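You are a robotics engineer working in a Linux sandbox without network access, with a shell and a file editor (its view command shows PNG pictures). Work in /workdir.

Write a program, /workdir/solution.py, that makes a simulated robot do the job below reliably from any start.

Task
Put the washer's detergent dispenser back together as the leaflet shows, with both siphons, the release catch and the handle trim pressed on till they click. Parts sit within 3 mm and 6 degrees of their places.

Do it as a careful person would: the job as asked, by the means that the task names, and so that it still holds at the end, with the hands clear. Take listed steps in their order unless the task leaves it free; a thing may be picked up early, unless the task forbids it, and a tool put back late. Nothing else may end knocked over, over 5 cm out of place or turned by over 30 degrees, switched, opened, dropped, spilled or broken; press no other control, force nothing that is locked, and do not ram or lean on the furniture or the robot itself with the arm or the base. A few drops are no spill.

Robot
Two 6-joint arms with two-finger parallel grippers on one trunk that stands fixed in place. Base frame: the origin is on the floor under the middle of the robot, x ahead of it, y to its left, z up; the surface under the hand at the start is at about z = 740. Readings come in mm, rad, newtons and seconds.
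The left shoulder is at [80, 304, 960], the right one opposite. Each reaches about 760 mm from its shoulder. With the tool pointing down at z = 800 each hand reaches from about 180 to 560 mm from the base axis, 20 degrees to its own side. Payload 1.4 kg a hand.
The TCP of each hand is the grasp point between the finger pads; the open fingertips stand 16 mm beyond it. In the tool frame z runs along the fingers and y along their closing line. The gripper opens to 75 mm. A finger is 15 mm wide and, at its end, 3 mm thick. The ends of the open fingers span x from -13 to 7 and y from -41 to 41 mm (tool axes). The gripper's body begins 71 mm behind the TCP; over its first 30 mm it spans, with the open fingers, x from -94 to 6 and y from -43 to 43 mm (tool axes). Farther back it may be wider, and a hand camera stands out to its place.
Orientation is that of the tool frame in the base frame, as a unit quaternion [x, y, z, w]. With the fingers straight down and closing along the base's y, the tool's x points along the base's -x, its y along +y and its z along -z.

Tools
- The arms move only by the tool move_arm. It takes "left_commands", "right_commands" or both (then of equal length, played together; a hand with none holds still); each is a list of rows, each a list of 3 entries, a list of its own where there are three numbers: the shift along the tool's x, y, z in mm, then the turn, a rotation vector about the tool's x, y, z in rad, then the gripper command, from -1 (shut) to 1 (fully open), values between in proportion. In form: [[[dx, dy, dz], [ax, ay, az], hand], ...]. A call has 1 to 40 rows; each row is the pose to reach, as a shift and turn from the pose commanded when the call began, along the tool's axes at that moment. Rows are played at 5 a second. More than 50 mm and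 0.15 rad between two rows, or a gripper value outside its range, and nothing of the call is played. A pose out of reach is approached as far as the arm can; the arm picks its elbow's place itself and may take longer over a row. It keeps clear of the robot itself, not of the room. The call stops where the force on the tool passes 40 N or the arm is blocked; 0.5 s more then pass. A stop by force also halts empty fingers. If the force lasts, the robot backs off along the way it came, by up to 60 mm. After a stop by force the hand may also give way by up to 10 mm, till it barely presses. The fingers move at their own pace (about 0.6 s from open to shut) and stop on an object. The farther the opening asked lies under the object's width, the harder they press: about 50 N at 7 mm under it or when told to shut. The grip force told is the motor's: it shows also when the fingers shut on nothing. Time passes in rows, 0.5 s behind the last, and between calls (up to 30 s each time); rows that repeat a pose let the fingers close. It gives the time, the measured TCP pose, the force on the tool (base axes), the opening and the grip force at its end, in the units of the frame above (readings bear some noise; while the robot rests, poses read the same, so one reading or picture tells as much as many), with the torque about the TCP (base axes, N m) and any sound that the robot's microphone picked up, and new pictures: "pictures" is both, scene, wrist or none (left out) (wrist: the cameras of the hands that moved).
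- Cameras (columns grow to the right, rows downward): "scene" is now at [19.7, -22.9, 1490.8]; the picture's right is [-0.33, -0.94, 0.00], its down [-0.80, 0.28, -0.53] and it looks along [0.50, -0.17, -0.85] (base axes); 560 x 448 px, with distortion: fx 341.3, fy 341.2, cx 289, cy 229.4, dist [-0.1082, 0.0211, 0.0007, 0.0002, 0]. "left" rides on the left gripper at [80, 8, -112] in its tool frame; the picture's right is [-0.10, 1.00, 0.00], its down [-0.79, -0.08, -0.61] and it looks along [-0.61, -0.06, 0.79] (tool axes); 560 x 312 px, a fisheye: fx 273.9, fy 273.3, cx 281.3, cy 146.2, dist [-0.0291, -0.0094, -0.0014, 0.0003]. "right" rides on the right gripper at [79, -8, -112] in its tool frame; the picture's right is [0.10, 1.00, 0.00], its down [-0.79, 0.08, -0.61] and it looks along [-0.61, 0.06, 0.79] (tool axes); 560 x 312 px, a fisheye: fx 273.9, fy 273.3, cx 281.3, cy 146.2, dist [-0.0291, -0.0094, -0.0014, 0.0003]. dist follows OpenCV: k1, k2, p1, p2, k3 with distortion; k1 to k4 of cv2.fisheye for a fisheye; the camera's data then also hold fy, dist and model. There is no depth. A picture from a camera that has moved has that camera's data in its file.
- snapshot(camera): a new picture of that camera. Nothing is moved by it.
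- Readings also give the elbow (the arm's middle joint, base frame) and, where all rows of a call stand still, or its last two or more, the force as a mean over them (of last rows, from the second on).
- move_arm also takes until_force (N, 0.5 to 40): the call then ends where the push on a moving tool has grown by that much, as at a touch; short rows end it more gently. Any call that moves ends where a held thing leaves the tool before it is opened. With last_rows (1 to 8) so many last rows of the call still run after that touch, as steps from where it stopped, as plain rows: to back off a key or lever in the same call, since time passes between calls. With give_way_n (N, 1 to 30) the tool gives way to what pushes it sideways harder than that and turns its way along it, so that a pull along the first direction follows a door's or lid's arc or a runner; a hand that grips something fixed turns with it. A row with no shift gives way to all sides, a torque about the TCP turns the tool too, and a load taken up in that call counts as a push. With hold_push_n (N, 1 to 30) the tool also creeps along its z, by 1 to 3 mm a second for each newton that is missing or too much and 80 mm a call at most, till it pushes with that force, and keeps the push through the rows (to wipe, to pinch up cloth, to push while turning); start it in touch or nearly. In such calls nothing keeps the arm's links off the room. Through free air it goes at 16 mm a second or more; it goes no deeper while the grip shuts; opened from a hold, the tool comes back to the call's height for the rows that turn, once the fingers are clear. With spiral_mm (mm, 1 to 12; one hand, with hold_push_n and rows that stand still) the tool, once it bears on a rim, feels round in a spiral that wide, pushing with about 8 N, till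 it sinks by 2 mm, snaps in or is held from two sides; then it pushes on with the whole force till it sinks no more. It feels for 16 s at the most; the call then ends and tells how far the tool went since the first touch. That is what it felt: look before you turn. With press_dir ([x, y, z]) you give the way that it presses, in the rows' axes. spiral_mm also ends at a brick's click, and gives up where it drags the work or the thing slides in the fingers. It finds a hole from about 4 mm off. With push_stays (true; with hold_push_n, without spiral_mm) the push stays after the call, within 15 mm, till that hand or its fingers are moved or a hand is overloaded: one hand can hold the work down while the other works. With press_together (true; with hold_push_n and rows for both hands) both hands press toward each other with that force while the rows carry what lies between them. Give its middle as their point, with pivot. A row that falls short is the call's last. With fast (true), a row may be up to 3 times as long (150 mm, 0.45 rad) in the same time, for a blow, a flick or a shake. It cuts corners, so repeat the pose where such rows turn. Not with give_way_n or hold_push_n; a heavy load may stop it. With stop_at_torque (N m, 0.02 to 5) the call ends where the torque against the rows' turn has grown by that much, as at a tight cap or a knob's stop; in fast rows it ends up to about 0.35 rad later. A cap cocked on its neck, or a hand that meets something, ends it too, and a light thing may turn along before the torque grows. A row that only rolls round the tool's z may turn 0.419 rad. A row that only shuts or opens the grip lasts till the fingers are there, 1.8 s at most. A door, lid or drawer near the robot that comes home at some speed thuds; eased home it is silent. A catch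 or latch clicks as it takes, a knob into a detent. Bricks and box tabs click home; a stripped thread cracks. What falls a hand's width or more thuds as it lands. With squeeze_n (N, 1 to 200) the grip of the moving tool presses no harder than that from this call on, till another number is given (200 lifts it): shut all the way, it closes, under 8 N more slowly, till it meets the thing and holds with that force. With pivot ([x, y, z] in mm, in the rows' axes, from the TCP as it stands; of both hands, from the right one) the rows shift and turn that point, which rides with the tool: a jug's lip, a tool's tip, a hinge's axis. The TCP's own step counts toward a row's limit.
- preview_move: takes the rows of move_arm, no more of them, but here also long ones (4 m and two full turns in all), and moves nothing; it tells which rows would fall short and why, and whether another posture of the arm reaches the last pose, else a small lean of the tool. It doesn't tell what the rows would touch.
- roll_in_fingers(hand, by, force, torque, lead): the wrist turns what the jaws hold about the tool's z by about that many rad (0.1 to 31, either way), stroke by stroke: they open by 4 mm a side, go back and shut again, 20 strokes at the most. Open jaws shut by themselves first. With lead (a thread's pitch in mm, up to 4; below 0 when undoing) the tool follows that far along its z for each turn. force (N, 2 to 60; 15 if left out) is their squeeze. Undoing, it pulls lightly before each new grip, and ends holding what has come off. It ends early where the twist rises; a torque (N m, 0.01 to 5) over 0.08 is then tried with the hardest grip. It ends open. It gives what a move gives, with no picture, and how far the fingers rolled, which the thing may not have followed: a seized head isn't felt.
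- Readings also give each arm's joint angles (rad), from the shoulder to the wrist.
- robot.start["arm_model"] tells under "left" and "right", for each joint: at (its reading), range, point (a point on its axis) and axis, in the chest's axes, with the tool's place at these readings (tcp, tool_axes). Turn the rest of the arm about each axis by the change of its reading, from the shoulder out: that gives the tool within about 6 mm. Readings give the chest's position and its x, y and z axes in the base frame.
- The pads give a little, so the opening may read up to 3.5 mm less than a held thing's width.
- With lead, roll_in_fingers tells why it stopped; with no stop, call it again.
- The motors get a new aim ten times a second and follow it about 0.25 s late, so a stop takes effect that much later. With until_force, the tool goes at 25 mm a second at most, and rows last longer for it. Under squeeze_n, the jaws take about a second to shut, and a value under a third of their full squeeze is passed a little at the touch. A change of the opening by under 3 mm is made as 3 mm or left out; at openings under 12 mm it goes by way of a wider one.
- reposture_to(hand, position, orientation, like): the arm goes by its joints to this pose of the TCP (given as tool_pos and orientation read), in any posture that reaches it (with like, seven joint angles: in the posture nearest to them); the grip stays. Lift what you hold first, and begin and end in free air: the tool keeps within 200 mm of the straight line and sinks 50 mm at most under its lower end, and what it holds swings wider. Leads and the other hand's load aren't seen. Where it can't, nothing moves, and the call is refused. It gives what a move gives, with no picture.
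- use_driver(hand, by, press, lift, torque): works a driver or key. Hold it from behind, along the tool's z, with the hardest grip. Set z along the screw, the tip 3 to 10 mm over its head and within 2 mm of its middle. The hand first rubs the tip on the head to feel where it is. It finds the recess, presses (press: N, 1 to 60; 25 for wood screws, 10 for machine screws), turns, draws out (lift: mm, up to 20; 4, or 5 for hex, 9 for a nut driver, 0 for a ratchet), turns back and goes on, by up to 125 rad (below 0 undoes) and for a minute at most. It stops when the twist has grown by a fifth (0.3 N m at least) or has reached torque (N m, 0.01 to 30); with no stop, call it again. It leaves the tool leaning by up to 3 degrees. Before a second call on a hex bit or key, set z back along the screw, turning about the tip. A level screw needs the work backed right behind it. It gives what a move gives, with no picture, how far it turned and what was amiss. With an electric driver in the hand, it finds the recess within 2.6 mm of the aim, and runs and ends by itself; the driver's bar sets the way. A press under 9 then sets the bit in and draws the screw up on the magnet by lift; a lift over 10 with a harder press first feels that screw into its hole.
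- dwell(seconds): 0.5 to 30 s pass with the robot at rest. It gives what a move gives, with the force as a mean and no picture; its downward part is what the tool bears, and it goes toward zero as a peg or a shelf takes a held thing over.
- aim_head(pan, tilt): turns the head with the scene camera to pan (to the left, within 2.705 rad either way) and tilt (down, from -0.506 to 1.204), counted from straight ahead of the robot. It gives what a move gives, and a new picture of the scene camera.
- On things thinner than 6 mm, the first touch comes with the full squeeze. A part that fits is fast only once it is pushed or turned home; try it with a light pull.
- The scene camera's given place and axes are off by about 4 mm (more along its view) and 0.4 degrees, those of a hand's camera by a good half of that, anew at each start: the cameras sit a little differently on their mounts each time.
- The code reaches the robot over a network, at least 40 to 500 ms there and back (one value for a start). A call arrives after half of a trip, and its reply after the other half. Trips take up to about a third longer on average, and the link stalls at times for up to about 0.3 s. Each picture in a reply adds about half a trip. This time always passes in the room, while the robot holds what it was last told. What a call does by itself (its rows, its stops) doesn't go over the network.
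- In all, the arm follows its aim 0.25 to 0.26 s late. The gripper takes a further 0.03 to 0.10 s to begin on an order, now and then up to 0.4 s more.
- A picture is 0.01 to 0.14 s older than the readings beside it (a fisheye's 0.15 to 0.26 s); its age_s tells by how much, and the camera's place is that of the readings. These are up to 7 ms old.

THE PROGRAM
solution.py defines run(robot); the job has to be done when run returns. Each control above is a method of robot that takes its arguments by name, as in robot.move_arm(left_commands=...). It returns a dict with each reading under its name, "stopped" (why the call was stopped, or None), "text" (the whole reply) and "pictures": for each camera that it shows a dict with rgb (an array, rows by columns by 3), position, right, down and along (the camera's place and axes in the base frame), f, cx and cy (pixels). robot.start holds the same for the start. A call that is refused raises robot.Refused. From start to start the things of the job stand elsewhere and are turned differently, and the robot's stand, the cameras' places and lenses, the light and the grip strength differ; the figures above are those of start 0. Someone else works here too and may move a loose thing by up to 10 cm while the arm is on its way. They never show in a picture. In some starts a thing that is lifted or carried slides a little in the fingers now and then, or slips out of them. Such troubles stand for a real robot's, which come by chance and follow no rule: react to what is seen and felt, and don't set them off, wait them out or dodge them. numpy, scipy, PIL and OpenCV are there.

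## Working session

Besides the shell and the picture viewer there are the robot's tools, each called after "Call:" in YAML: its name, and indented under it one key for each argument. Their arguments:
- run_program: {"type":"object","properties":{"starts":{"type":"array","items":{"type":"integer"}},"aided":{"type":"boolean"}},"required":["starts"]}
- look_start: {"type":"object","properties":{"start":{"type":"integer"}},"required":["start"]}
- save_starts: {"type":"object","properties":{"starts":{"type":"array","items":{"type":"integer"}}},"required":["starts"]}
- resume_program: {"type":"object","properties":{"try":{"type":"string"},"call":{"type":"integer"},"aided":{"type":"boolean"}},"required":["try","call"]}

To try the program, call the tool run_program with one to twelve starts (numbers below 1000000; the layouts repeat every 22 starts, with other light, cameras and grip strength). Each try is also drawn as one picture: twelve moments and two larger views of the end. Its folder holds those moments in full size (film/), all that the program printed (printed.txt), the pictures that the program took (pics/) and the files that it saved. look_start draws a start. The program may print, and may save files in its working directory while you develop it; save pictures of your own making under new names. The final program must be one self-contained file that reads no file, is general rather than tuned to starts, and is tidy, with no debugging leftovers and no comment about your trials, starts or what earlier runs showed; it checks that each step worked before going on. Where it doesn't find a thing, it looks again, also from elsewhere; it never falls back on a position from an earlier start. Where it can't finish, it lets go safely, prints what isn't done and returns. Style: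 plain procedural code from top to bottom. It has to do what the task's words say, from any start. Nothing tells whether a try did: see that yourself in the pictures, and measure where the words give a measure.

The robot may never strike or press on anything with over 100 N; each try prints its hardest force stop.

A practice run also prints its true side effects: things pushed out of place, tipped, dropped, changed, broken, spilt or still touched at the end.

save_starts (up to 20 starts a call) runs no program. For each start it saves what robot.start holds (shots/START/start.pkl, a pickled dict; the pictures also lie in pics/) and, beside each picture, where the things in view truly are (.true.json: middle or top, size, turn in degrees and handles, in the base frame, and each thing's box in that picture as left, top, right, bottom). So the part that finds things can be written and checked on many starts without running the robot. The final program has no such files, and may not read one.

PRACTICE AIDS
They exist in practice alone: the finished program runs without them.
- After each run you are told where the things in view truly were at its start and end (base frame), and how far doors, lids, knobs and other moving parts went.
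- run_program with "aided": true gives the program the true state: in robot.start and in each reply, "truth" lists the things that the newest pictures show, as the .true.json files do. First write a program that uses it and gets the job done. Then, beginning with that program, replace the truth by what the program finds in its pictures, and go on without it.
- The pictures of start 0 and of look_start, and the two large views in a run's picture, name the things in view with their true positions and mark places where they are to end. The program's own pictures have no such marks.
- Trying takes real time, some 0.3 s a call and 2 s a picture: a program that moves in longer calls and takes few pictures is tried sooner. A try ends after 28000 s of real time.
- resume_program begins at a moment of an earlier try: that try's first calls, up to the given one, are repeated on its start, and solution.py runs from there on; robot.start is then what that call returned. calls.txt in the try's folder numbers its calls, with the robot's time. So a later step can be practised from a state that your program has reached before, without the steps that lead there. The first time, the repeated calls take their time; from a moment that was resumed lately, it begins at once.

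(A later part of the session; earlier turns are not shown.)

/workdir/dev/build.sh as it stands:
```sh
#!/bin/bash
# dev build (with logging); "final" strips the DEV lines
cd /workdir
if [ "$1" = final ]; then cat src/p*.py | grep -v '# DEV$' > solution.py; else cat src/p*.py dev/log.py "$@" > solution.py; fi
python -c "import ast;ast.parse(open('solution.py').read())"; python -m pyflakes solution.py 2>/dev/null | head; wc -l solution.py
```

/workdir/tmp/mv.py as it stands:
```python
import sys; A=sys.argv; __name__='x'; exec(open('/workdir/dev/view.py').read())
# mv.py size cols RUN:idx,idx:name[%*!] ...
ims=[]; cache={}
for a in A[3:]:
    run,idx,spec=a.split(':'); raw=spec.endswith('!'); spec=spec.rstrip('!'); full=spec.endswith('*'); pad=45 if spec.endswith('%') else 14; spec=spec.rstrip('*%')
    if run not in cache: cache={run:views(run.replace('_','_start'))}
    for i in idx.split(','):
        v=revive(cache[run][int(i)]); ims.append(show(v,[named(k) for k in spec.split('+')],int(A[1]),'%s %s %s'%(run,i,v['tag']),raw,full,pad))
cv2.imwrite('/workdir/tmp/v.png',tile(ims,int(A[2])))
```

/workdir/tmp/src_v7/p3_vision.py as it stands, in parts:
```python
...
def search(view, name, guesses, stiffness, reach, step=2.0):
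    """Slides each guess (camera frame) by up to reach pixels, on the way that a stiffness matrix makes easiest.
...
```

View /workdir/runs/038_start325/film.png

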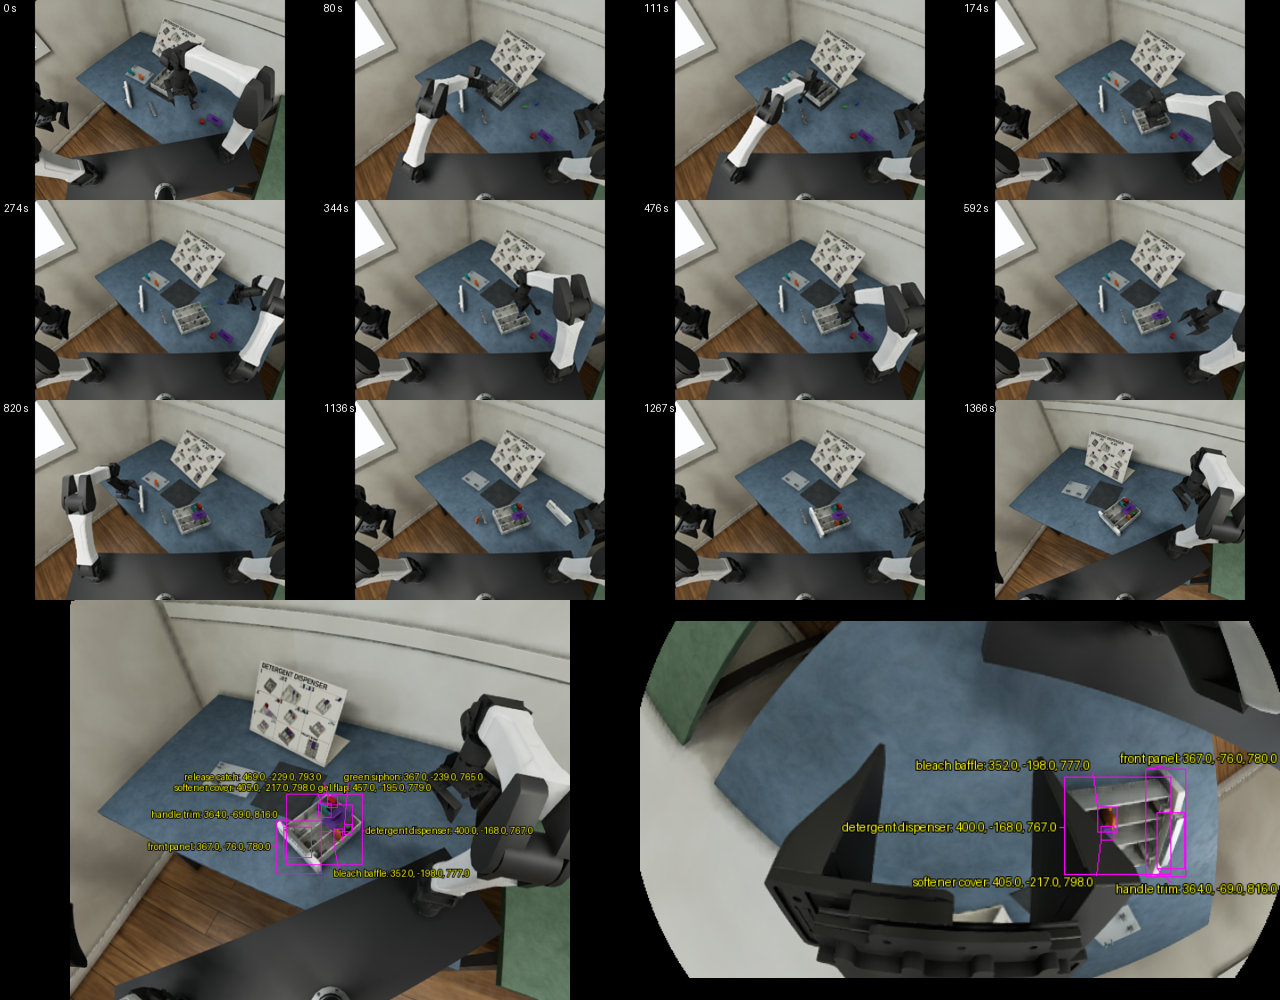

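```bash
cd /workdir && sed -n 202,290p runs/038_start325/printed.txt | grep -v -E 'slid\?|  pick |  drag ' | cut -c1-180 | head -48; python tmp/mv.py 440 4 '038_325:137,138,139,140:baffle%'
```

```text
#119 SEATED gel flap clicked False t=796
inspect bleach baffle left 0.81 [695.1  59.  778.8] [-0. -0.  1.]
#120 plan bleach baffle inf NO MOVE
inspect front panel left 0.92 [551.6 166.3 775.4] [-0. -0.  1.]
#121 plan front panel 2.3 left w16+24 lean 10->10 skew 0 roll 23->-78 m 0.35 0.69 to [334.  48.] up [0. 0. 1.] yaw -30 gap 24
#126   shut 15.5 [-3.5 -0.  -5.3][-0.  -0.5  0. ]
  lifted 0.76 15.5 [-3.9  0.2 -5.3][ 0.3 -0.9  0.2]
#127   over spot 0.77 15.5 [-0.3  0.1  0.1][ 0.3 -0.3  0.2]
#128   down [ 2.3  0.5 -1.5][ 0.4 -0.3 -0.3]
#129 inspect bleach baffle left 0.89 [697.3  61.8 778.5] [0. 0. 1.]
#130 plan bleach baffle 6.4 left w22+24 lean 50->50 skew 0 roll -16->-105 m 0.08 0.22 to [250. -90.] up [0. 0. 1.] yaw 30 gap 24
#135   shut 21.1 [-1.6  0.  -1.7][0.  0.1 0. ]
    SLID
  lifted 0.79 21.1 [2.4 0.  4.9][-0.3  0.8  0.2]
  over spot 0.59 21.1 [0.1 0.1 0.2][-0. -0. -0.]
#137   down [ 2.3 -1.2  3.6][-0.  -0.1 -0. ]
#138 inspect bleach baffle right 0.90 [278.6 -66.1 742. ] [ 0.  1. -0.]
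#139 inspect bleach baffle right 0.94 [276.1 -70.8 742.8] [0. 1. 0.]
#140 plan drag bleach baffle 21.9 60 ('right', np.float64(17.963860129831343), (array([ 0.8,  0.4,  2.4,  0.1,  1.3, -0.8]), np.float64(0.6910851542032712)), array([-39. , -22.5,  
#142 #143 #144 #145 inspect bleach baffle right 0.92 [243.8 -91.7 742.9] [-0.  1. -0.]
#146 plan bleach baffle inf NO MOVE
inspect front panel left 0.85 [338.   44.1 775.8] [ 0. -0.  1.]
#147 plan front panel 1.5 right w16+24 lean 0->0 skew 0 roll -6->-52 m 0.43 0.61 to [ 427. -489.] up [0. 0. 1.] yaw -60 gap 24
#152   shut 15.5 [1.  0.  0.1][0.  0.1 0. ]
  lifted 0.97 15.5 [1.  0.  0.4][ 0.  -0.  -0.1]
#153   over spot 0.96 15.5 [0.  0.1 0.2][ 0.  -0.2 -0.1]
#154   down [-1.1 -1.4  6.8][ 0.2  0.  -0.2]
#155 inspect bleach baffle right 0.88 [239.9 -96.  744.1] [ 0.  1. -0.]
#156 plan drag bleach baffle 2.3 60 ('right', np.float64(0.0), (array([ 0.9,  0.5,  2.2,  0.4,  1.5, -0.3]), np.float64(0.8669712782482368)), array([ 0., 45.,  0.]))
#158 #159 #160 #161 inspect bleach baffle right 0.90 [241.2 -75.4 743.2] [ 0.  1. -0.]
#162 plan bleach baffle 6.8 left w22+24 lean 29->-60 skew 0 roll -96->59 m 0.38 0.42 to [385.  45.] up [0. 0. 1.] yaw 59 gap 24
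#165   shut 21.1 [ 2.1 -0.   1.2][-0.  0.  0.]
  lifted 0.83 21.1 [2.4 0.  2. ][-0.  -0.4  0. ]
#166   over spot 0.93 21.1 [0.2 0.2 0.6][-0.1 -0.1  0. ]
#167   down [ 0.2 -0.8  0.1][-0.4  0.3  0.1]
#168 inspect bleach baffle left 0.84 [383.2  42.3 772.8] [ 0. -0.  1.]
#169 plan bleach baffle 0.0 right w4+24 lean 0->0 skew 0 roll 71->0 m 0.46 0.83 to SEAT up [ 0. -0.  1.] yaw 109 gap 9
#174   shut 3.1 [ 0.  -0.  -3.5][-0.  -0.1  0. ]
  lifted 0.86 3.1 [-0.  -0.  -3.6][-0.2 -0.1 -0. ]
#175   ins 0.98 0.88 [ 2.8 -1.4 73.8] [-0.2  0.2 -0. ] hand 3.1 [ 0.1 -0.   0.1][-0.  0. -0.]
#176   ins 0.96 0.85 [-2.7 -0.6 56.2] [ 0.  -0.6 -0. ] hand 3.1 [ 0.  -0.2 -0. ][-0.1  0.1  0. ]
#177   ins 0.96 0.85 [-2.  -0.8 53.2] [-0.1 -0.2  0.6] hand 3.1 [ 0. -0. -0.][-0.  0. -0.]
#178   ins 0.94 0.85 [ 0.2 -0.4 51.2] [-0.2 -0.1 -0.3] hand 3.1 [-0.  -0.1 -0. ][ 0. -0. -0.]
#179   tap [0. 0.] [ 0.   0.2 37. ] level 45.0
  ins 0.94 0.78 [-0.2 -0.   0. ] [-0.2 -0.2 -0.6] hand 3.1 [ 0.  -0.1 -0. ][-0. -0. -0.]
#180   home? bleach baffle 0.96 [-0.3  0.2 -0.1][-0.  -0.  -0.1]
#181 SEATED bleach baffle clicked False t=1182
inspect front panel right 0.85 [ 426.7 -496.7  776.1] [ 0. -0.  1.]
```

View /workdir/tmp/v.png

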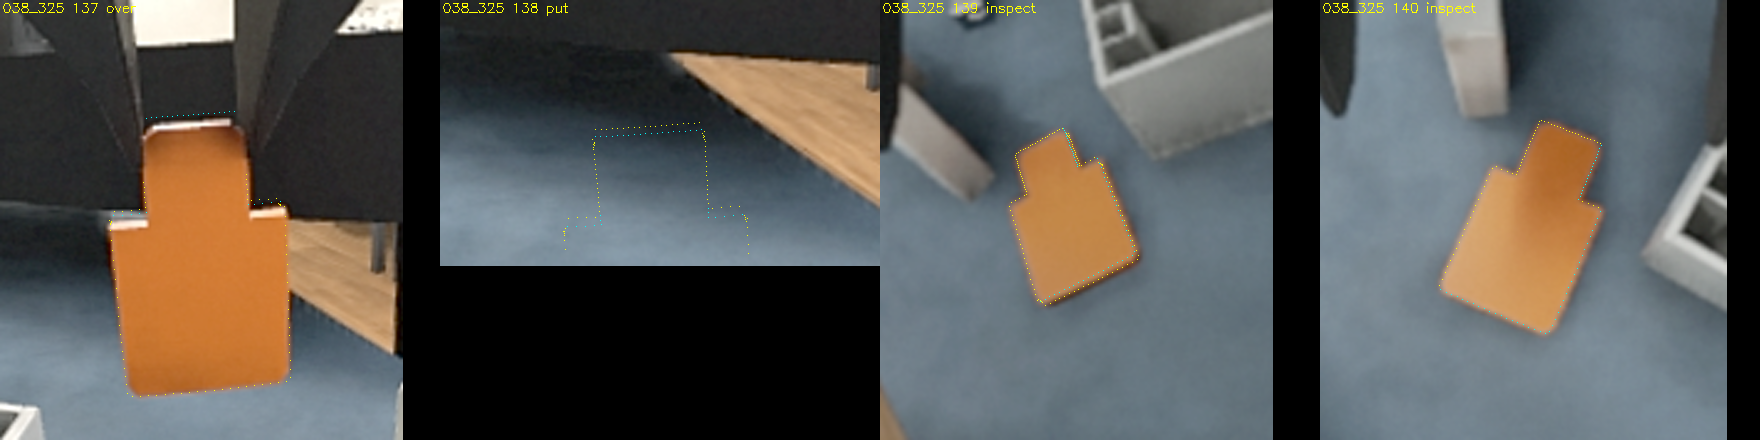

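```bash
cd /workdir && cat > tmp/h4.py <<'E'
import re,glob
for f in sorted(glob.glob('runs/03[2478]_*/printed.txt')+glob.glob('runs/028_*/printed.txt')):
    L=open(f).read().split('\n')
    for i,l in enumerate(L):
        m=re.search(r'plan (gel flap|bleach baffle) [\d.]+ (\w+) w(\d+)\+\d+ lean (\S+) skew.* to \[([^\]]*)\] up \[([^\]]*)\]',l)
        if m:
            d=n=lif=None
            for k in L[i+1:i+40]:
                if 'FORCED' in k or ' plan ' in k: break
                if '  lifted' in k: lif=k.split('lifted')[1].split(' ',3)[3]
                if '  down' in k: d=k.split('down')[1]
                if d and 'inspect' in k: n=k.split('inspect')[1]; break
            if d and n: print(f[5:8],f[14:17],m.group(1)[:3],'w'+m.group(3),m.group(4),lif,'|',d,'FELL' if not re.search(r' 1\.\]\s*$',n) else 'ok',n.split('[')[-1])
E
python tmp/h4.py
```

```text
028 220 gel w22 50->50 [ 2.5 -0.1 -0.4][-0.  -0.7  0.1] |  [-0.8  3.7  0.5][ 0.5  0.5 -0.3] ok  0. -0.  1.]
028 220 gel w22 39->-50 [3.5 0.1 2. ][-0.1  0.9 -0.2] |  [-0.3 -2.7  1.8][-0.9  0.1  0.3] ok  0. -0.  1.]
028 220 ble w22 60->60 [-2.  -0.  -0.8][ 0.1  0.1 -0.1] |  [-0.3 -0.2 -0.1][-0.4  0.  -0.2] ok  0. -0.  1.]
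028 238 gel w22 70->70 [ 0.9  0.  -0.7][ 0.1 -0.2 -0.1] |  [-1.   4.3  7.6][ 1.4  0.9 -0.5] ok  0. -0.  1.]
028 238 ble w4 50->50 [ 1.3  0.2 -0.3][ 0.  -0.1  0. ] |  [2.  3.3 1.6][-0.1 -0.6  0.2] ok  0. -0.  1.]
032 281 gel w22 70->70 [ 1.1 -0.1 -0.2][0.  0.2 0. ] |  [ 1.5 -2.9 -0.6][-0.5 -0.3 -0.3] ok 0. 0. 1.]
032 281 ble w22 60->60 [-1.4 -0.1 -2.3][ 0.1 -0.5 -0. ] |  [-0.   5.1 -1.9][ 1.3 -0.2  0. ] ok 0. 0. 1.]
032 282 gel w22 70->70 [ 2.6 -0.1  0. ][ 0.   0.3 -0.1] |  [ 2.2 -3.6  5.5][-1.  -0.6 -0.2] ok  0. -0.  1.]
032 282 ble w4 50->50 [ 0.4  0.1 -1.9][-0.   0.1 -0. ] |  [ 3.6  1.4 -1.8][ 0.1 -0.4 -0.3] ok 0. 0. 1.]
034 287 ble w22 0->0 [-1.4  0.   8.1][-0.   0.1  0. ] |  [-0.3  4.   1.1][-0.  -0.1  0. ] FELL 0. 1. 0.]
034 287 ble w22 39->-50 [ 6.2 -0.2 -1.1][ 0.1  2.1 -0.1] |  [ 1.7 -2.3  5.5][-1.4 -0.6 -0.1] ok 0. 0. 1.]
034 287 ble w22 -29->60 [-3.1  0.1  6.3][-0.2 -0.4  0.4] |  [-1.3 -2.6  0.6][-0.9  0.5  0.6] ok -0. -0.  1.]
034 289 ble w22 39->-50 [2.3 0.  1.9][-0.   0.1  0. ] |  [ 0.7 -4.   6.3][-1.6 -0.1 -0.4] ok -0. -0.  1.]
034 296 gel w22 20->20 [ 2.7 -0.   3. ][-0.   0.2  0. ] |  [-1.7  3.7  0.6][-0.1 -0.1 -0.3] FELL -0.  1.  0.]
034 296 gel w22 -29->60 [-3.2 -0.1  5.5][-0.1 -1.   0.7] |  [-1.  -4.5  3.7][-0.8  0.3  0. ] ok 0. 0. 1.]
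034 298 gel w22 0->0 [ 1.2 -0.2  5.9][ 0.1 -0.1 -0.3] |  [-0.4  3.3 -0.8][0.1 0.2 0.1] FELL 0. 1. 0.]
034 298 gel w22 -29->60 [-3.7  0.4  4.3][-0.3 -0.2  0.3] |  [-0.2 -0.6  0.1][0.1 0.2 0. ] ok  0. -0.  1.]
034 298 ble w22 39->-50 [ 6.6  0.1 -2.4][0.  0.8 0.2] |  [ 0.6 -4.2  7.4][-1.3  0.3  0.6] ok -0. -0.  1.]
034 302 gel w22 34->20 [-0.1 -0.   0.1][ 0.1 -0.2  0.2] |  [1.4 7.1 0.3][ 0.2  0.3 -0. ] FELL  0.  1. -0.]
034 302 gel w22 -29->60 [-8.5 -0.2  3.7][ 0.3 -1.2 -0.4] |  [-0.1 -6.7  8.7][-1.7  0.1 -0.1] ok  0. -0.  1.]
037 293 ble w4 -29->59 [-1.  -0.5 -0.8][ 0.1 -0.1 -0.3] |  [-4.4  0.5  1.4][-0.1  0.9 -0.1] ok -0. -0.  1.]
038 308 gel w22 50->50 [-0.2 -0.2  0.6][ 0.2 -0.5 -0.2] |  [-1.2  1.5 -1. ][ 0.5  0.4 -0.2] ok  0. -0.  1.]
038 308 ble w22 60->60 [ 2.1  0.3 -3. ][-0.3  0.2  0.5] |  [-3.4 -2.6 -0.2][-1.   0.5  0.4] ok 0. 0. 1.]
038 319 gel w4 0->0 [ 0.  -0.3  0.4][ 0.   0.4 -0.1] |  [0.4 0.7 0.9][-0.  -0.  -0.2] ok -0. -0.  1.]
038 325 gel w22 70->70 [ 0.1  0.1 -0.5][-0.  -0.3  0. ] |  [ 1.  -0.9 -1.7][-0.2 -0.6 -0.2] ok  0. -0.  1.]
038 325 ble w22 50->50 [2.4 0.  4.9][-0.3  0.8  0.2] |  [ 2.3 -1.2  3.6][-0.  -0.1 -0. ] FELL  0.  1. -0.]
038 325 ble w22 29->-60 [2.4 0.  2. ][-0.  -0.4  0. ] |  [ 0.2 -0.8  0.1][-0.4  0.3  0.1] ok  0. -0.  1.]
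038 326 gel w22 60->60 [-2.6 -0.   1.9][-0.  -0.3 -0.1] |  [-2.   2.4  3.7][ 0.7  0.3 -0.3] ok -0. -0.  1.]
038 326 ble w4 49->49 [-2.3  0.1 -1.3][-0.  -0.1 -0.1] |  [-6.2 -1.8 -3.1][-0.3  1.3 -0.5] ok -0. -0.  1.]
```

```bash
cd /workdir && cp solution.py tmp/final_v8.py && cp -r src tmp/src_v8 && dev/build.sh
```

```text
2223 solution.py
```

Call:
run_program:
  starts: [330,331,332,334,335,336,338,343,344,345,347,350]
  aided: false

```text
start 330: the program ran to its end; ended at 1233 s after 439 calls; force stops 0; side effects: none; picture: runs/039_start330/film.png
truly, at the start (base frame, mm): detergent dispenser middle [550.0, -244.0, 768.0], turned -140.0 degrees; gel flap middle [689.0, 73.0, 779.0], turned -95.0 degrees; bleach baffle middle [679.0, -26.0, 779.0], turned -95.0 degrees; softener cover middle [268.0, -254.0, 753.0], turned -50.0 degrees; front panel middle [414.0, -39.0, 776.0], turned -84.0 degrees; blue siphon middle [322.0, -203.0, 749.0], turned -49.0 degrees; green siphon middle [482.0, -485.0, 749.0], turned 57.0 degrees; release catch middle [352.0, -275.0, 751.0], turned -170.0 degrees; handle trim middle [371.0, -366.0, 747.0], turned 52.0 degrees; drying mat middle [543.0, -237.0, 741.0], turned -140.0 degrees
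truly, at the end (base frame, mm): detergent dispenser middle [522.0, -279.0, 768.0], turned -160.0 degrees; gel flap middle [579.0, -307.0, 779.0], turned -160.0 degrees; bleach baffle middle [474.0, -309.0, 779.0], turned -161.0 degrees; softener cover middle [528.0, -328.0, 800.0], turned -161.0 degrees; front panel middle [489.0, -187.0, 781.0], turned -160.0 degrees; blue siphon middle [529.0, -332.0, 768.0], turned -1.0 degrees; green siphon middle [488.0, -350.0, 768.0], turned 106.0 degrees; release catch middle [591.0, -340.0, 794.0], turned -160.0 degrees; handle trim middle [487.0, -180.0, 818.0], turned -161.0 degrees
.................................................................................................................................................................................................................................................................................................................................................................................................................................................................................................................................................................................................................................................................................................................................................................................................................................................................................................................................................................................................................................................................................................................................................................................................................................................................................................................................................................................................................................................................................................................................................................................................................................................................................................................................................................................................................................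..................................................................................................................................................................................................................................................................................................................................................................................................................................................................................................................................................................................................................................................................................................................................................................

start 331: the program ran to its end; ended at 1164 s after 390 calls; force stops 0; side effects: none; picture: runs/039_start331/film.png
truly, at the start (base frame, mm): detergent dispenser middle [655.0, 49.0, 768.0], turned -85.0 degrees; gel flap middle [526.0, 383.0, 779.0], turned -81.0 degrees; bleach baffle middle [541.0, 284.0, 779.0], turned -81.0 degrees; softener cover middle [610.0, -133.0, 753.0], turned 107.0 degrees; front panel middle [672.0, 364.0, 781.0], turned -161.0 degrees; blue siphon middle [459.0, 174.0, 749.0], turned 150.0 degrees; green siphon middle [499.0, -248.0, 749.0], turned -127.0 degrees; release catch middle [484.0, 32.0, 751.0], turned 166.0 degrees; handle trim middle [382.0, 71.0, 747.0], turned 121.0 degrees; slotted rest middle [573.0, 340.0, 750.0], turned -81.0 degrees
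truly, at the end (base frame, mm): detergent dispenser middle [401.0, 161.0, 765.0], turned -160.0 degrees; gel flap middle [458.0, 134.0, 776.0], turned -160.0 degrees; bleach baffle middle [353.0, 131.0, 776.0], turned 20.0 degrees; softener cover middle [407.0, 111.0, 797.0], turned -160.0 degrees; front panel middle [366.0, 252.0, 778.0], turned -160.0 degrees; green siphon middle [368.0, 90.0, 765.0], turned -15.0 degrees; release catch middle [470.0, 100.0, 791.0], turned -161.0 degrees; handle trim middle [364.0, 259.0, 815.0], turned -161.0 degrees
............................................................................................................................................................................................................................................................................................................................................................................................................................................................................................................................................................................................................................................................................................................................................................................................................................................................................................................................................................................................................................................................................................................................................................................................................................................................................................................................................................................................................................................................................................................................................................................................................................................................................................................................................................................................................................................................................................................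.......................................................................................................................................................................................................................................................................................................................................................................................................................................................................................................................................................................................................................................................................................

start 332: the program ran to its end; ended at 920 s after 321 calls; force stops 0; side effects: none; picture: runs/039_start332/film.png
truly, at the start (base frame, mm): detergent dispenser middle [430.0, -264.0, 767.0], turned -92.0 degrees; gel flap middle [455.0, 29.0, 779.0], turned -84.0 degrees; bleach baffle middle [466.0, -71.0, 779.0], turned -84.0 degrees; softener cover middle [380.0, -391.0, 753.0], turned 95.0 degrees; front panel middle [656.0, 53.0, 776.0], turned -70.0 degrees; blue siphon middle [375.0, -112.0, 749.0], turned 23.0 degrees; green siphon middle [610.0, -553.0, 749.0], turned -177.0 degrees; release catch middle [429.0, -456.0, 751.0], turned -166.0 degrees; handle trim middle [381.0, -530.0, 747.0], turned 93.0 degrees; drying mat middle [574.0, -283.0, 741.0], turned -93.0 degrees
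truly, at the end (base frame, mm): detergent dispenser middle [430.0, -264.0, 767.0], turned -93.0 degrees; gel flap middle [477.0, -222.0, 780.0], turned -93.0 degrees; bleach baffle middle [439.0, -320.0, 779.0], turned -93.0 degrees; softener cover middle [477.0, -278.0, 800.0], turned 87.0 degrees; front panel middle [332.0, -258.0, 778.0], turned -93.0 degrees; green siphon middle [483.0, -322.0, 768.0], turned 128.0 degrees; release catch middle [512.0, -224.0, 795.0], turned -93.0 degrees; handle trim middle [324.0, -258.0, 814.0], turned 87.0 degrees
..........................................................................................................................................................................................................................................................................................................................................................................................................................................................................................................................................................................................................................................................................................................................................................................................................................................................................................................................................................................................................................................................................................................................................................................................................................................................................................................................................................................................................................................................................................................................................................................................................................................................................................................................................................................................................................................................................................................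.........................................................................................................................................................................................................................................................................................................................................................................................................................................................................................................................................................................................................................................................................................

start 334: the program ran to its end; ended at 1090 s after 356 calls; force stops 0; side effects: none; picture: runs/039_start334/film.png
truly, at the start (base frame, mm): detergent dispenser middle [582.0, -5.0, 768.0], turned -84.0 degrees; gel flap middle [433.0, 278.0, 779.0], turned -82.0 degrees; bleach baffle middle [447.0, 178.0, 779.0], turned -82.0 degrees; softener cover middle [639.0, -288.0, 753.0], turned 117.0 degrees; front panel middle [597.0, 282.0, 780.0], turned 24.0 degrees; blue siphon middle [436.0, -276.0, 749.0], turned -160.0 degrees; green siphon middle [511.0, -207.0, 749.0], turned 104.0 degrees; release catch middle [402.0, 85.0, 751.0], turned 24.0 degrees; handle trim middle [407.0, -167.0, 747.0], turned -101.0 degrees; slotted rest middle [480.0, 233.0, 750.0], turned -82.0 degrees; drying mat middle [572.0, -6.0, 741.0], turned -84.0 degrees
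truly, at the end (base frame, mm): detergent dispenser middle [372.0, -79.0, 767.0], turned -20.0 degrees; gel flap middle [345.0, -22.0, 778.0], turned 160.0 degrees; bleach baffle middle [428.0, -87.0, 779.0], turned -20.0 degrees; softener cover middle [399.0, -36.0, 799.0], turned 160.0 degrees; front panel middle [338.0, -171.0, 779.0], turned -20.0 degrees; green siphon middle [442.0, -45.0, 767.0], turned 111.0 degrees; release catch middle [357.0, 12.0, 793.0], turned -20.0 degrees; handle trim middle [335.0, -178.0, 815.0], turned 161.0 degrees; slotted rest middle [479.0, 233.0, 750.0], turned -82.0 degrees
..............................................................................................................................................................................................................................................................................................................................................................................................................................................................................................................................................................................................................................................................................................................................................................................................................................................................................................................................................................................................................................................................................................................................................................................................................................................................................................................................................................................................................................................................................................................................................................................................................................................................................................................................................................................................................................................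.....................................................................................................................................................................................................................................................................................................................................................................................................................................................................................................................................................................................................................................................................................................................................................

start 335: the program ran to its end; ended at 1033 s after 315 calls; force stops 0; side effects: none; picture: runs/039_start335/film.png
truly, at the start (base frame, mm): detergent dispenser middle [563.0, 111.0, 768.0], turned -89.0 degrees; gel flap middle [420.0, 458.0, 779.0], turned -101.0 degrees; bleach baffle middle [401.0, 360.0, 779.0], turned -101.0 degrees; softener cover middle [461.0, -171.0, 753.0], turned -9.0 degrees; front panel middle [555.0, 360.0, 781.0], turned -176.0 degrees; blue siphon middle [571.0, -73.0, 749.0], turned -56.0 degrees; green siphon middle [410.0, 42.0, 749.0], turned 95.0 degrees; release catch middle [493.0, -45.0, 751.0], turned 32.0 degrees; handle trim middle [665.0, -159.0, 747.0], turned 30.0 degrees; slotted rest middle [450.0, 401.0, 750.0], turned -101.0 degrees; drying mat middle [553.0, 111.0, 741.0], turned -89.0 degrees
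truly, at the end (base frame, mm): detergent dispenser middle [367.0, 78.0, 767.0], turned -160.0 degrees; gel flap middle [424.0, 50.0, 779.0], turned -160.0 degrees; bleach baffle middle [319.0, 47.0, 777.0], turned -160.0 degrees; softener cover middle [374.0, 29.0, 799.0], turned 20.0 degrees; front panel middle [334.0, 169.0, 779.0], turned -160.0 degrees; green siphon middle [335.0, 6.0, 766.0], turned 46.0 degrees; release catch middle [436.0, 17.0, 794.0], turned 20.0 degrees; handle trim middle [331.0, 176.0, 816.0], turned -161.0 degrees; slotted rest middle [450.0, 401.0, 750.0], turned -101.0 degrees
...................................................................................................................................................................................................................................................................................................................................................................................................................................................................................................................................................................................................................................................................................................................................................................................................................................................................................................................................................................................................................................................................................................................................................................................................................................................................................................................................................................................................................................................................................................................................................................................................................................................................................................................................................................................................................................................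................................................................................................................................................................................................................................................................................................................................................................................................................................................................................................................................................................................................................................................................................................................................................

start 336: the program ran to its end; ended at 1006 s after 354 calls; force stops 0; side effects: none; picture: runs/039_start336/film.png
truly, at the start (base frame, mm): detergent dispenser middle [353.0, -256.0, 767.0], turned -178.0 degrees; gel flap middle [483.0, 100.0, 779.0], turned -95.0 degrees; bleach baffle middle [475.0, 0.0, 779.0], turned -95.0 degrees; softener cover middle [619.0, -668.0, 753.0], turned -111.0 degrees; front panel middle [621.0, 105.0, 776.0], turned 125.0 degrees; blue siphon middle [538.0, -403.0, 749.0], turned -151.0 degrees; green siphon middle [465.0, -426.0, 749.0], turned 145.0 degrees; release catch middle [421.0, -555.0, 751.0], turned 116.0 degrees; handle trim middle [631.0, -319.0, 750.0], turned -90.0 degrees
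truly, at the end (base frame, mm): detergent dispenser middle [367.0, -160.0, 767.0], turned -21.0 degrees; gel flap middle [342.0, -103.0, 778.0], turned -21.0 degrees; bleach baffle middle [422.0, -168.0, 780.0], turned 159.0 degrees; softener cover middle [394.0, -118.0, 800.0], turned -21.0 degrees; front panel middle [332.0, -251.0, 780.0], turned -21.0 degrees; green siphon middle [439.0, -127.0, 768.0], turned 64.0 degrees; release catch middle [354.0, -68.0, 793.0], turned 159.0 degrees; handle trim middle [329.0, -258.0, 816.0], turned 160.0 degrees
..........................................................................................................................................................................................................................................................................................................................................................................................................................................................................................................................................................................................................................................................................................................................................................................................................................................................................................................................................................................................................................................................................................................................................................................................................................................................................................................................................................................................................................................................................................................................................................................................................................................................................................................................................................................................................................................................................................................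.........................................................................................................................................................................................................................................................................................................................................................................................................................................................................................................................................................................................................................................................................................

start 338: the program ran to its end; ended at 1052 s after 349 calls; force stops 0; side effects: none; picture: runs/039_start338/film.png
truly, at the start (base frame, mm): detergent dispenser middle [567.0, 33.0, 768.0], turned -97.0 degrees; gel flap middle [427.0, 368.0, 779.0], turned -119.0 degrees; bleach baffle middle [378.0, 281.0, 779.0], turned -119.0 degrees; softener cover middle [320.0, -190.0, 753.0], turned -114.0 degrees; front panel middle [490.0, 378.0, 782.0], turned -109.0 degrees; blue siphon middle [560.0, -231.0, 749.0], turned 8.0 degrees; green siphon middle [488.0, -316.0, 749.0], turned 115.0 degrees; release catch middle [397.0, 50.0, 751.0], turned -164.0 degrees; handle trim middle [538.0, -137.0, 747.0], turned 167.0 degrees; slotted rest middle [438.0, 305.0, 750.0], turned -119.0 degrees; drying mat middle [557.0, 34.0, 741.0], turned -97.0 degrees
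truly, at the end (base frame, mm): detergent dispenser middle [368.0, 5.0, 767.0], turned -163.0 degrees; gel flap middle [423.0, -25.0, 779.0], turned -163.0 degrees; bleach baffle middle [317.0, -22.0, 778.0], turned -163.0 degrees; softener cover middle [371.0, -44.0, 799.0], turned 16.0 degrees; front panel middle [340.0, 99.0, 779.0], turned -163.0 degrees; green siphon middle [331.0, -64.0, 766.0], turned -167.0 degrees; release catch middle [433.0, -60.0, 794.0], turned -162.0 degrees; handle trim middle [337.0, 106.0, 816.0], turned -163.0 degrees; slotted rest middle [437.0, 305.0, 750.0], turned -119.0 degrees
...........................................................................................................................................................................................................................................................................................................................................................................................................................................................................................................................................................................................................................................................................................................................................................................................................................................................................................................................................................................................................................................................................................................................................................................................................................................................................................................................................................................................................................................................................................................................................................................................................................................................................................................................................................................................................................................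........................................................................................................................................................................................................................................................................................................................................................................................................................................................................................................................................................................................................................................................................................................................................................

start 343: the program ran to its end; ended at 1067 s after 367 calls; force stops 0; side effects: none; picture: runs/039_start343/film.png
truly, at the start (base frame, mm): detergent dispenser middle [596.0, -6.0, 768.0], turned -94.0 degrees; gel flap middle [527.0, 332.0, 779.0], turned -106.0 degrees; bleach baffle middle [499.0, 236.0, 779.0], turned -106.0 degrees; softener cover middle [631.0, -357.0, 753.0], turned -173.0 degrees; front panel middle [394.0, 241.0, 779.0], turned 20.0 degrees; blue siphon middle [382.0, -48.0, 749.0], turned -155.0 degrees; green siphon middle [448.0, -259.0, 749.0], turned 47.0 degrees; release catch middle [694.0, -168.0, 751.0], turned -152.0 degrees; handle trim middle [342.0, -97.0, 747.0], turned -11.0 degrees; slotted rest middle [551.0, 272.0, 750.0], turned -106.0 degrees; drying mat middle [586.0, -6.0, 741.0], turned -94.0 degrees
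truly, at the end (base frame, mm): detergent dispenser middle [370.0, -45.0, 767.0], turned -160.0 degrees; gel flap middle [427.0, -72.0, 779.0], turned -160.0 degrees; bleach baffle middle [322.0, -76.0, 778.0], turned 20.0 degrees; softener cover middle [376.0, -94.0, 799.0], turned -160.0 degrees; front panel middle [337.0, 47.0, 778.0], turned -160.0 degrees; green siphon middle [338.0, -117.0, 767.0], turned -75.0 degrees; release catch middle [440.0, -105.0, 794.0], turned -159.0 degrees; handle trim middle [334.0, 54.0, 814.0], turned -159.0 degrees
...........................................................................................................................................................................................................................................................................................................................................................................................................................................................................................................................................................................................................................................................................................................................................................................................................................................................................................................................................................................................................................................................................................................................................................................................................................................................................................................................................................................................................................................................................................................................................................................................................................................................................................................................................................................................................................................................................................................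........................................................................................................................................................................................................................................................................................................................................................................................................................................................................................................................................................................................................................................................................................

start 344: the program ran to its end; ended at 1593 s after 513 calls; force stops 0; side effects: none; picture: runs/039_start344/film.png
truly, at the start (base frame, mm): detergent dispenser middle [542.0, 242.0, 768.0], turned -88.0 degrees; gel flap middle [528.0, 570.0, 779.0], turned -124.0 degrees; bleach baffle middle [472.0, 487.0, 779.0], turned -124.0 degrees; softener cover middle [654.0, 10.0, 753.0], turned 53.0 degrees; front panel middle [307.0, 285.0, 776.0], turned -81.0 degrees; blue siphon middle [549.0, -13.0, 749.0], turned -159.0 degrees; green siphon middle [337.0, -99.0, 749.0], turned 13.0 degrees; release catch middle [711.0, -89.0, 751.0], turned 67.0 degrees; handle trim middle [477.0, 64.0, 747.0], turned 134.0 degrees; drying mat middle [532.0, 242.0, 741.0], turned -88.0 degrees; slotted rest middle [533.0, 506.0, 750.0], turned -124.0 degrees
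truly, at the end (base frame, mm): detergent dispenser middle [463.0, 242.0, 768.0], turned 180.0 degrees; gel flap middle [507.0, 196.0, 779.0], turned 180.0 degrees; bleach baffle middle [407.0, 230.0, 779.0], turned 180.0 degrees; softener cover middle [451.0, 192.0, 800.0], turned 0.0 degrees; front panel middle [463.0, 339.0, 781.0], turned 180.0 degrees; green siphon middle [408.0, 186.0, 768.0], turned -72.0 degrees; release catch middle [507.0, 160.0, 794.0], turned 0.0 degrees; handle trim middle [463.0, 346.0, 818.0], turned 180.0 degrees; slotted rest middle [529.0, 508.0, 750.0], turned -126.0 degrees
..................................................................................................................................................................................................................................................................................................................................................................................................................................................................................................................................................................................................................................................................................................................................................................................................................................................................................................................................................................................................................................................................................................................................................................................................................................................................................................................................................................................................................................................................................................................................................................................................................................................................................................................................................................................................................................................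.................................................................................................................................................................................................................................................................................................................................................................................................................................................................................................................................................................................................................................................................................................................................................

start 345: the program ran to its end; ended at 965 s after 308 calls; force stops 0; side effects: none; picture: runs/039_start345/film.png
truly, at the start (base frame, mm): detergent dispenser middle [557.0, -8.0, 768.0], turned -94.0 degrees; gel flap middle [480.0, 361.0, 779.0], turned -112.0 degrees; bleach baffle middle [442.0, 268.0, 779.0], turned -112.0 degrees; softener cover middle [566.0, -413.0, 753.0], turned -58.0 degrees; front panel middle [566.0, 216.0, 781.0], turned 162.0 degrees; blue siphon middle [373.0, -158.0, 749.0], turned 33.0 degrees; green siphon middle [462.0, -312.0, 749.0], turned -51.0 degrees; release catch middle [712.0, -226.0, 751.0], turned -63.0 degrees; handle trim middle [504.0, -228.0, 747.0], turned -22.0 degrees; drying mat middle [547.0, -8.0, 741.0], turned -94.0 degrees; slotted rest middle [498.0, 299.0, 750.0], turned -112.0 degrees
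truly, at the end (base frame, mm): detergent dispenser middle [370.0, 0.0, 767.0], turned -160.0 degrees; gel flap middle [427.0, -28.0, 779.0], turned -160.0 degrees; bleach baffle middle [322.0, -31.0, 778.0], turned 20.0 degrees; softener cover middle [376.0, -49.0, 799.0], turned 20.0 degrees; front panel middle [337.0, 92.0, 779.0], turned -160.0 degrees; green siphon middle [337.0, -72.0, 766.0], turned -160.0 degrees; release catch middle [439.0, -61.0, 794.0], turned 21.0 degrees; handle trim middle [334.0, 99.0, 816.0], turned 20.0 degrees; slotted rest middle [497.0, 300.0, 750.0], turned -111.0 degrees
..................................................................................................................................................................................................................................................................................................................................................................................................................................................................................................................................................................................................................................................................................................................................................................................................................................................................................................................................................................................................................................................................................................................................................................................................................................................................................................................................................................................................................................................................................................................................................................................................................................................................................................................................................................................................................................................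.................................................................................................................................................................................................................................................................................................................................................................................................................................................................................................................................................................................................................................................................................................................................................

start 347: the program ran to its end; ended at 1554 s after 565 calls; force stops 0; side effects: none; picture: runs/039_start347/film.png
truly, at the start (base frame, mm): detergent dispenser middle [622.0, -127.0, 768.0], turned -135.0 degrees; bleach baffle middle [695.0, 61.0, 779.0], turned -133.0 degrees; softener cover middle [279.0, -374.0, 753.0], turned -45.0 degrees; front panel middle [552.0, 166.0, 776.0], turned 8.0 degrees; blue siphon middle [519.0, -378.0, 749.0], turned 135.0 degrees; green siphon middle [494.0, -279.0, 749.0], turned 87.0 degrees; release catch middle [283.0, -290.0, 751.0], turned -31.0 degrees; handle trim middle [424.0, 6.0, 747.0], turned 13.0 degrees; drying mat middle [615.0, -120.0, 741.0], turned -135.0 degrees
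truly, at the end (base frame, mm): detergent dispenser middle [395.0, -162.0, 766.0], turned -161.0 degrees; gel flap middle [452.0, -190.0, 779.0], turned -161.0 degrees; bleach baffle middle [347.0, -191.0, 777.0], turned -161.0 degrees; softener cover middle [400.0, -212.0, 798.0], turned -161.0 degrees; front panel middle [363.0, -70.0, 780.0], turned -161.0 degrees; green siphon middle [362.0, -233.0, 765.0], turned 36.0 degrees; release catch middle [463.0, -224.0, 793.0], turned 19.0 degrees; handle trim middle [360.0, -63.0, 816.0], turned 19.0 degrees
........................................................................................................................................................................................................................................................................................................................................................................................................................................................................................................................................................................................................................................................................................................................................................................................................................................................................................................................................................................................................................................................................................................................................................................................................................................................................................................................................................................................................................................................................................................................................................................................................................................................................................................................................................................................................................................................................................................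...........................................................................................................................................................................................................................................................................................................................................................................................................................................................................................................................................................................................................................................................................................

start 350: the program ran to its end; ended at 1036 s after 345 calls; force stops 0; side effects: none; picture: runs/039_start350/film.png
truly, at the start (base frame, mm): detergent dispenser middle [583.0, -83.0, 768.0], turned -92.0 degrees; gel flap middle [349.0, 283.0, 779.0], turned -124.0 degrees; bleach baffle middle [293.0, 200.0, 779.0], turned -124.0 degrees; softener cover middle [544.0, -487.0, 753.0], turned 74.0 degrees; front panel middle [456.0, 195.0, 781.0], turned 142.0 degrees; blue siphon middle [412.0, -377.0, 749.0], turned 130.0 degrees; green siphon middle [549.0, -273.0, 749.0], turned -107.0 degrees; release catch middle [490.0, -258.0, 751.0], turned -123.0 degrees; handle trim middle [318.0, -135.0, 747.0], turned 27.0 degrees; slotted rest middle [354.0, 220.0, 750.0], turned -124.0 degrees; drying mat middle [573.0, -82.0, 741.0], turned -92.0 degrees
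truly, at the end (base frame, mm): detergent dispenser middle [371.0, -44.0, 767.0], turned -161.0 degrees; gel flap middle [428.0, -72.0, 779.0], turned 19.0 degrees; bleach baffle middle [323.0, -74.0, 777.0], turned 19.0 degrees; softener cover middle [376.0, -93.0, 799.0], turned -161.0 degrees; front panel middle [338.0, 48.0, 779.0], turned -161.0 degrees; green siphon middle [338.0, -115.0, 766.0], turned 72.0 degrees; release catch middle [439.0, -106.0, 794.0], turned 19.0 degrees; handle trim middle [335.0, 55.0, 816.0], turned -161.0 degrees; slotted rest middle [353.0, 220.0, 750.0], turned -124.0 degrees
..............................................................................................................................................................................................................................................................................................................................................................................................................................................................................................................................................................................................................................................................................................................................................................................................................................................................................................................................................................................................................................................................................................................................................................................................................................................................................................................................................................................................................................................................................................................................................................................................................................................................................................................................................................................................................................................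.....................................................................................................................................................................................................................................................................................................................................................................................................................................................................................................................................................................................................................................................................................................................................................
```

```bash
cd /workdir && python dev/sum.py 039 | cut -c1-260 | head -70
```

```text
330 L0 bls:1@16 grs:1@17 soc:2 rec:2@15 gef:1 blb:1 frp:1 slid hat:5@16 All parts are fitted. t=1231
331 L1 bls:1@18 grs:1@13 soc:2 rec:1@15 gef:1 blb:1 BACK(1) frp:1 hat:2@14 All parts are fitted. t=1162
332 L2 slid bls:1@19 grs:1@14 soc:1 rec:3@19 gef:1 blb:1 frp:1 hat:1@20 All parts are fitted. t=918
334 L4 bls:1@18 grs:1@17 soc:6 rec:2@13 gef:1 blb:1 frp:2 hat:1@18 All parts are fitted. t=1088
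335 L5 bls:1@18 grs:1@18 soc:1 rec:1@16 gef:1 blb:1 frp:1 slid slid slid hat:5@21 All parts are fitted. t=1031
336 L6 bls:1@16 slid grs:1@17 soc:1 rec:1@16 gef:1 blb:1 frp:1 slid hat:1@19 All parts are fitted. t=1005
338 L8 bls:1@19 grs:1@14 soc:3 rec:2@14 gef:1 blb:1 frp:1 hat:1@13 All parts are fitted. t=1051
343 L13 bls:1@16 grs:1@20 soc:1 rec:7@19 gef:1 blb:1 frp:1 hat:4@14 All parts are fitted. t=1065
344 L14 tight bls:1@21 tight grs:1@18 tight soc:2 DRAG DRAG DRAG DRAG DRAG DRAG tight tight rec:2@18 gef:1 blb:1 frp:1 hat:1@17 All parts are fitted. t=1591
345 L15 bls:1@13 grs:1@11 soc:2 rec:3@19 gef:1 slid blb:1 frp:1 slid hat:2@18 All parts are fitted. t=963
347 L17 bls:1@18 grs:1@17 soc:1 SQ rec:1@17 DRAG gef:1 NOMOVE blb:1 frp:2 slid hat:2@9 All parts are fitted. t=1553
350 L20 bls:1@20 grs:1@19 soc:1 rec:1@14 gef:1 blb:1 frp:1 hat:2@13 All parts are fitted. t=1034
```

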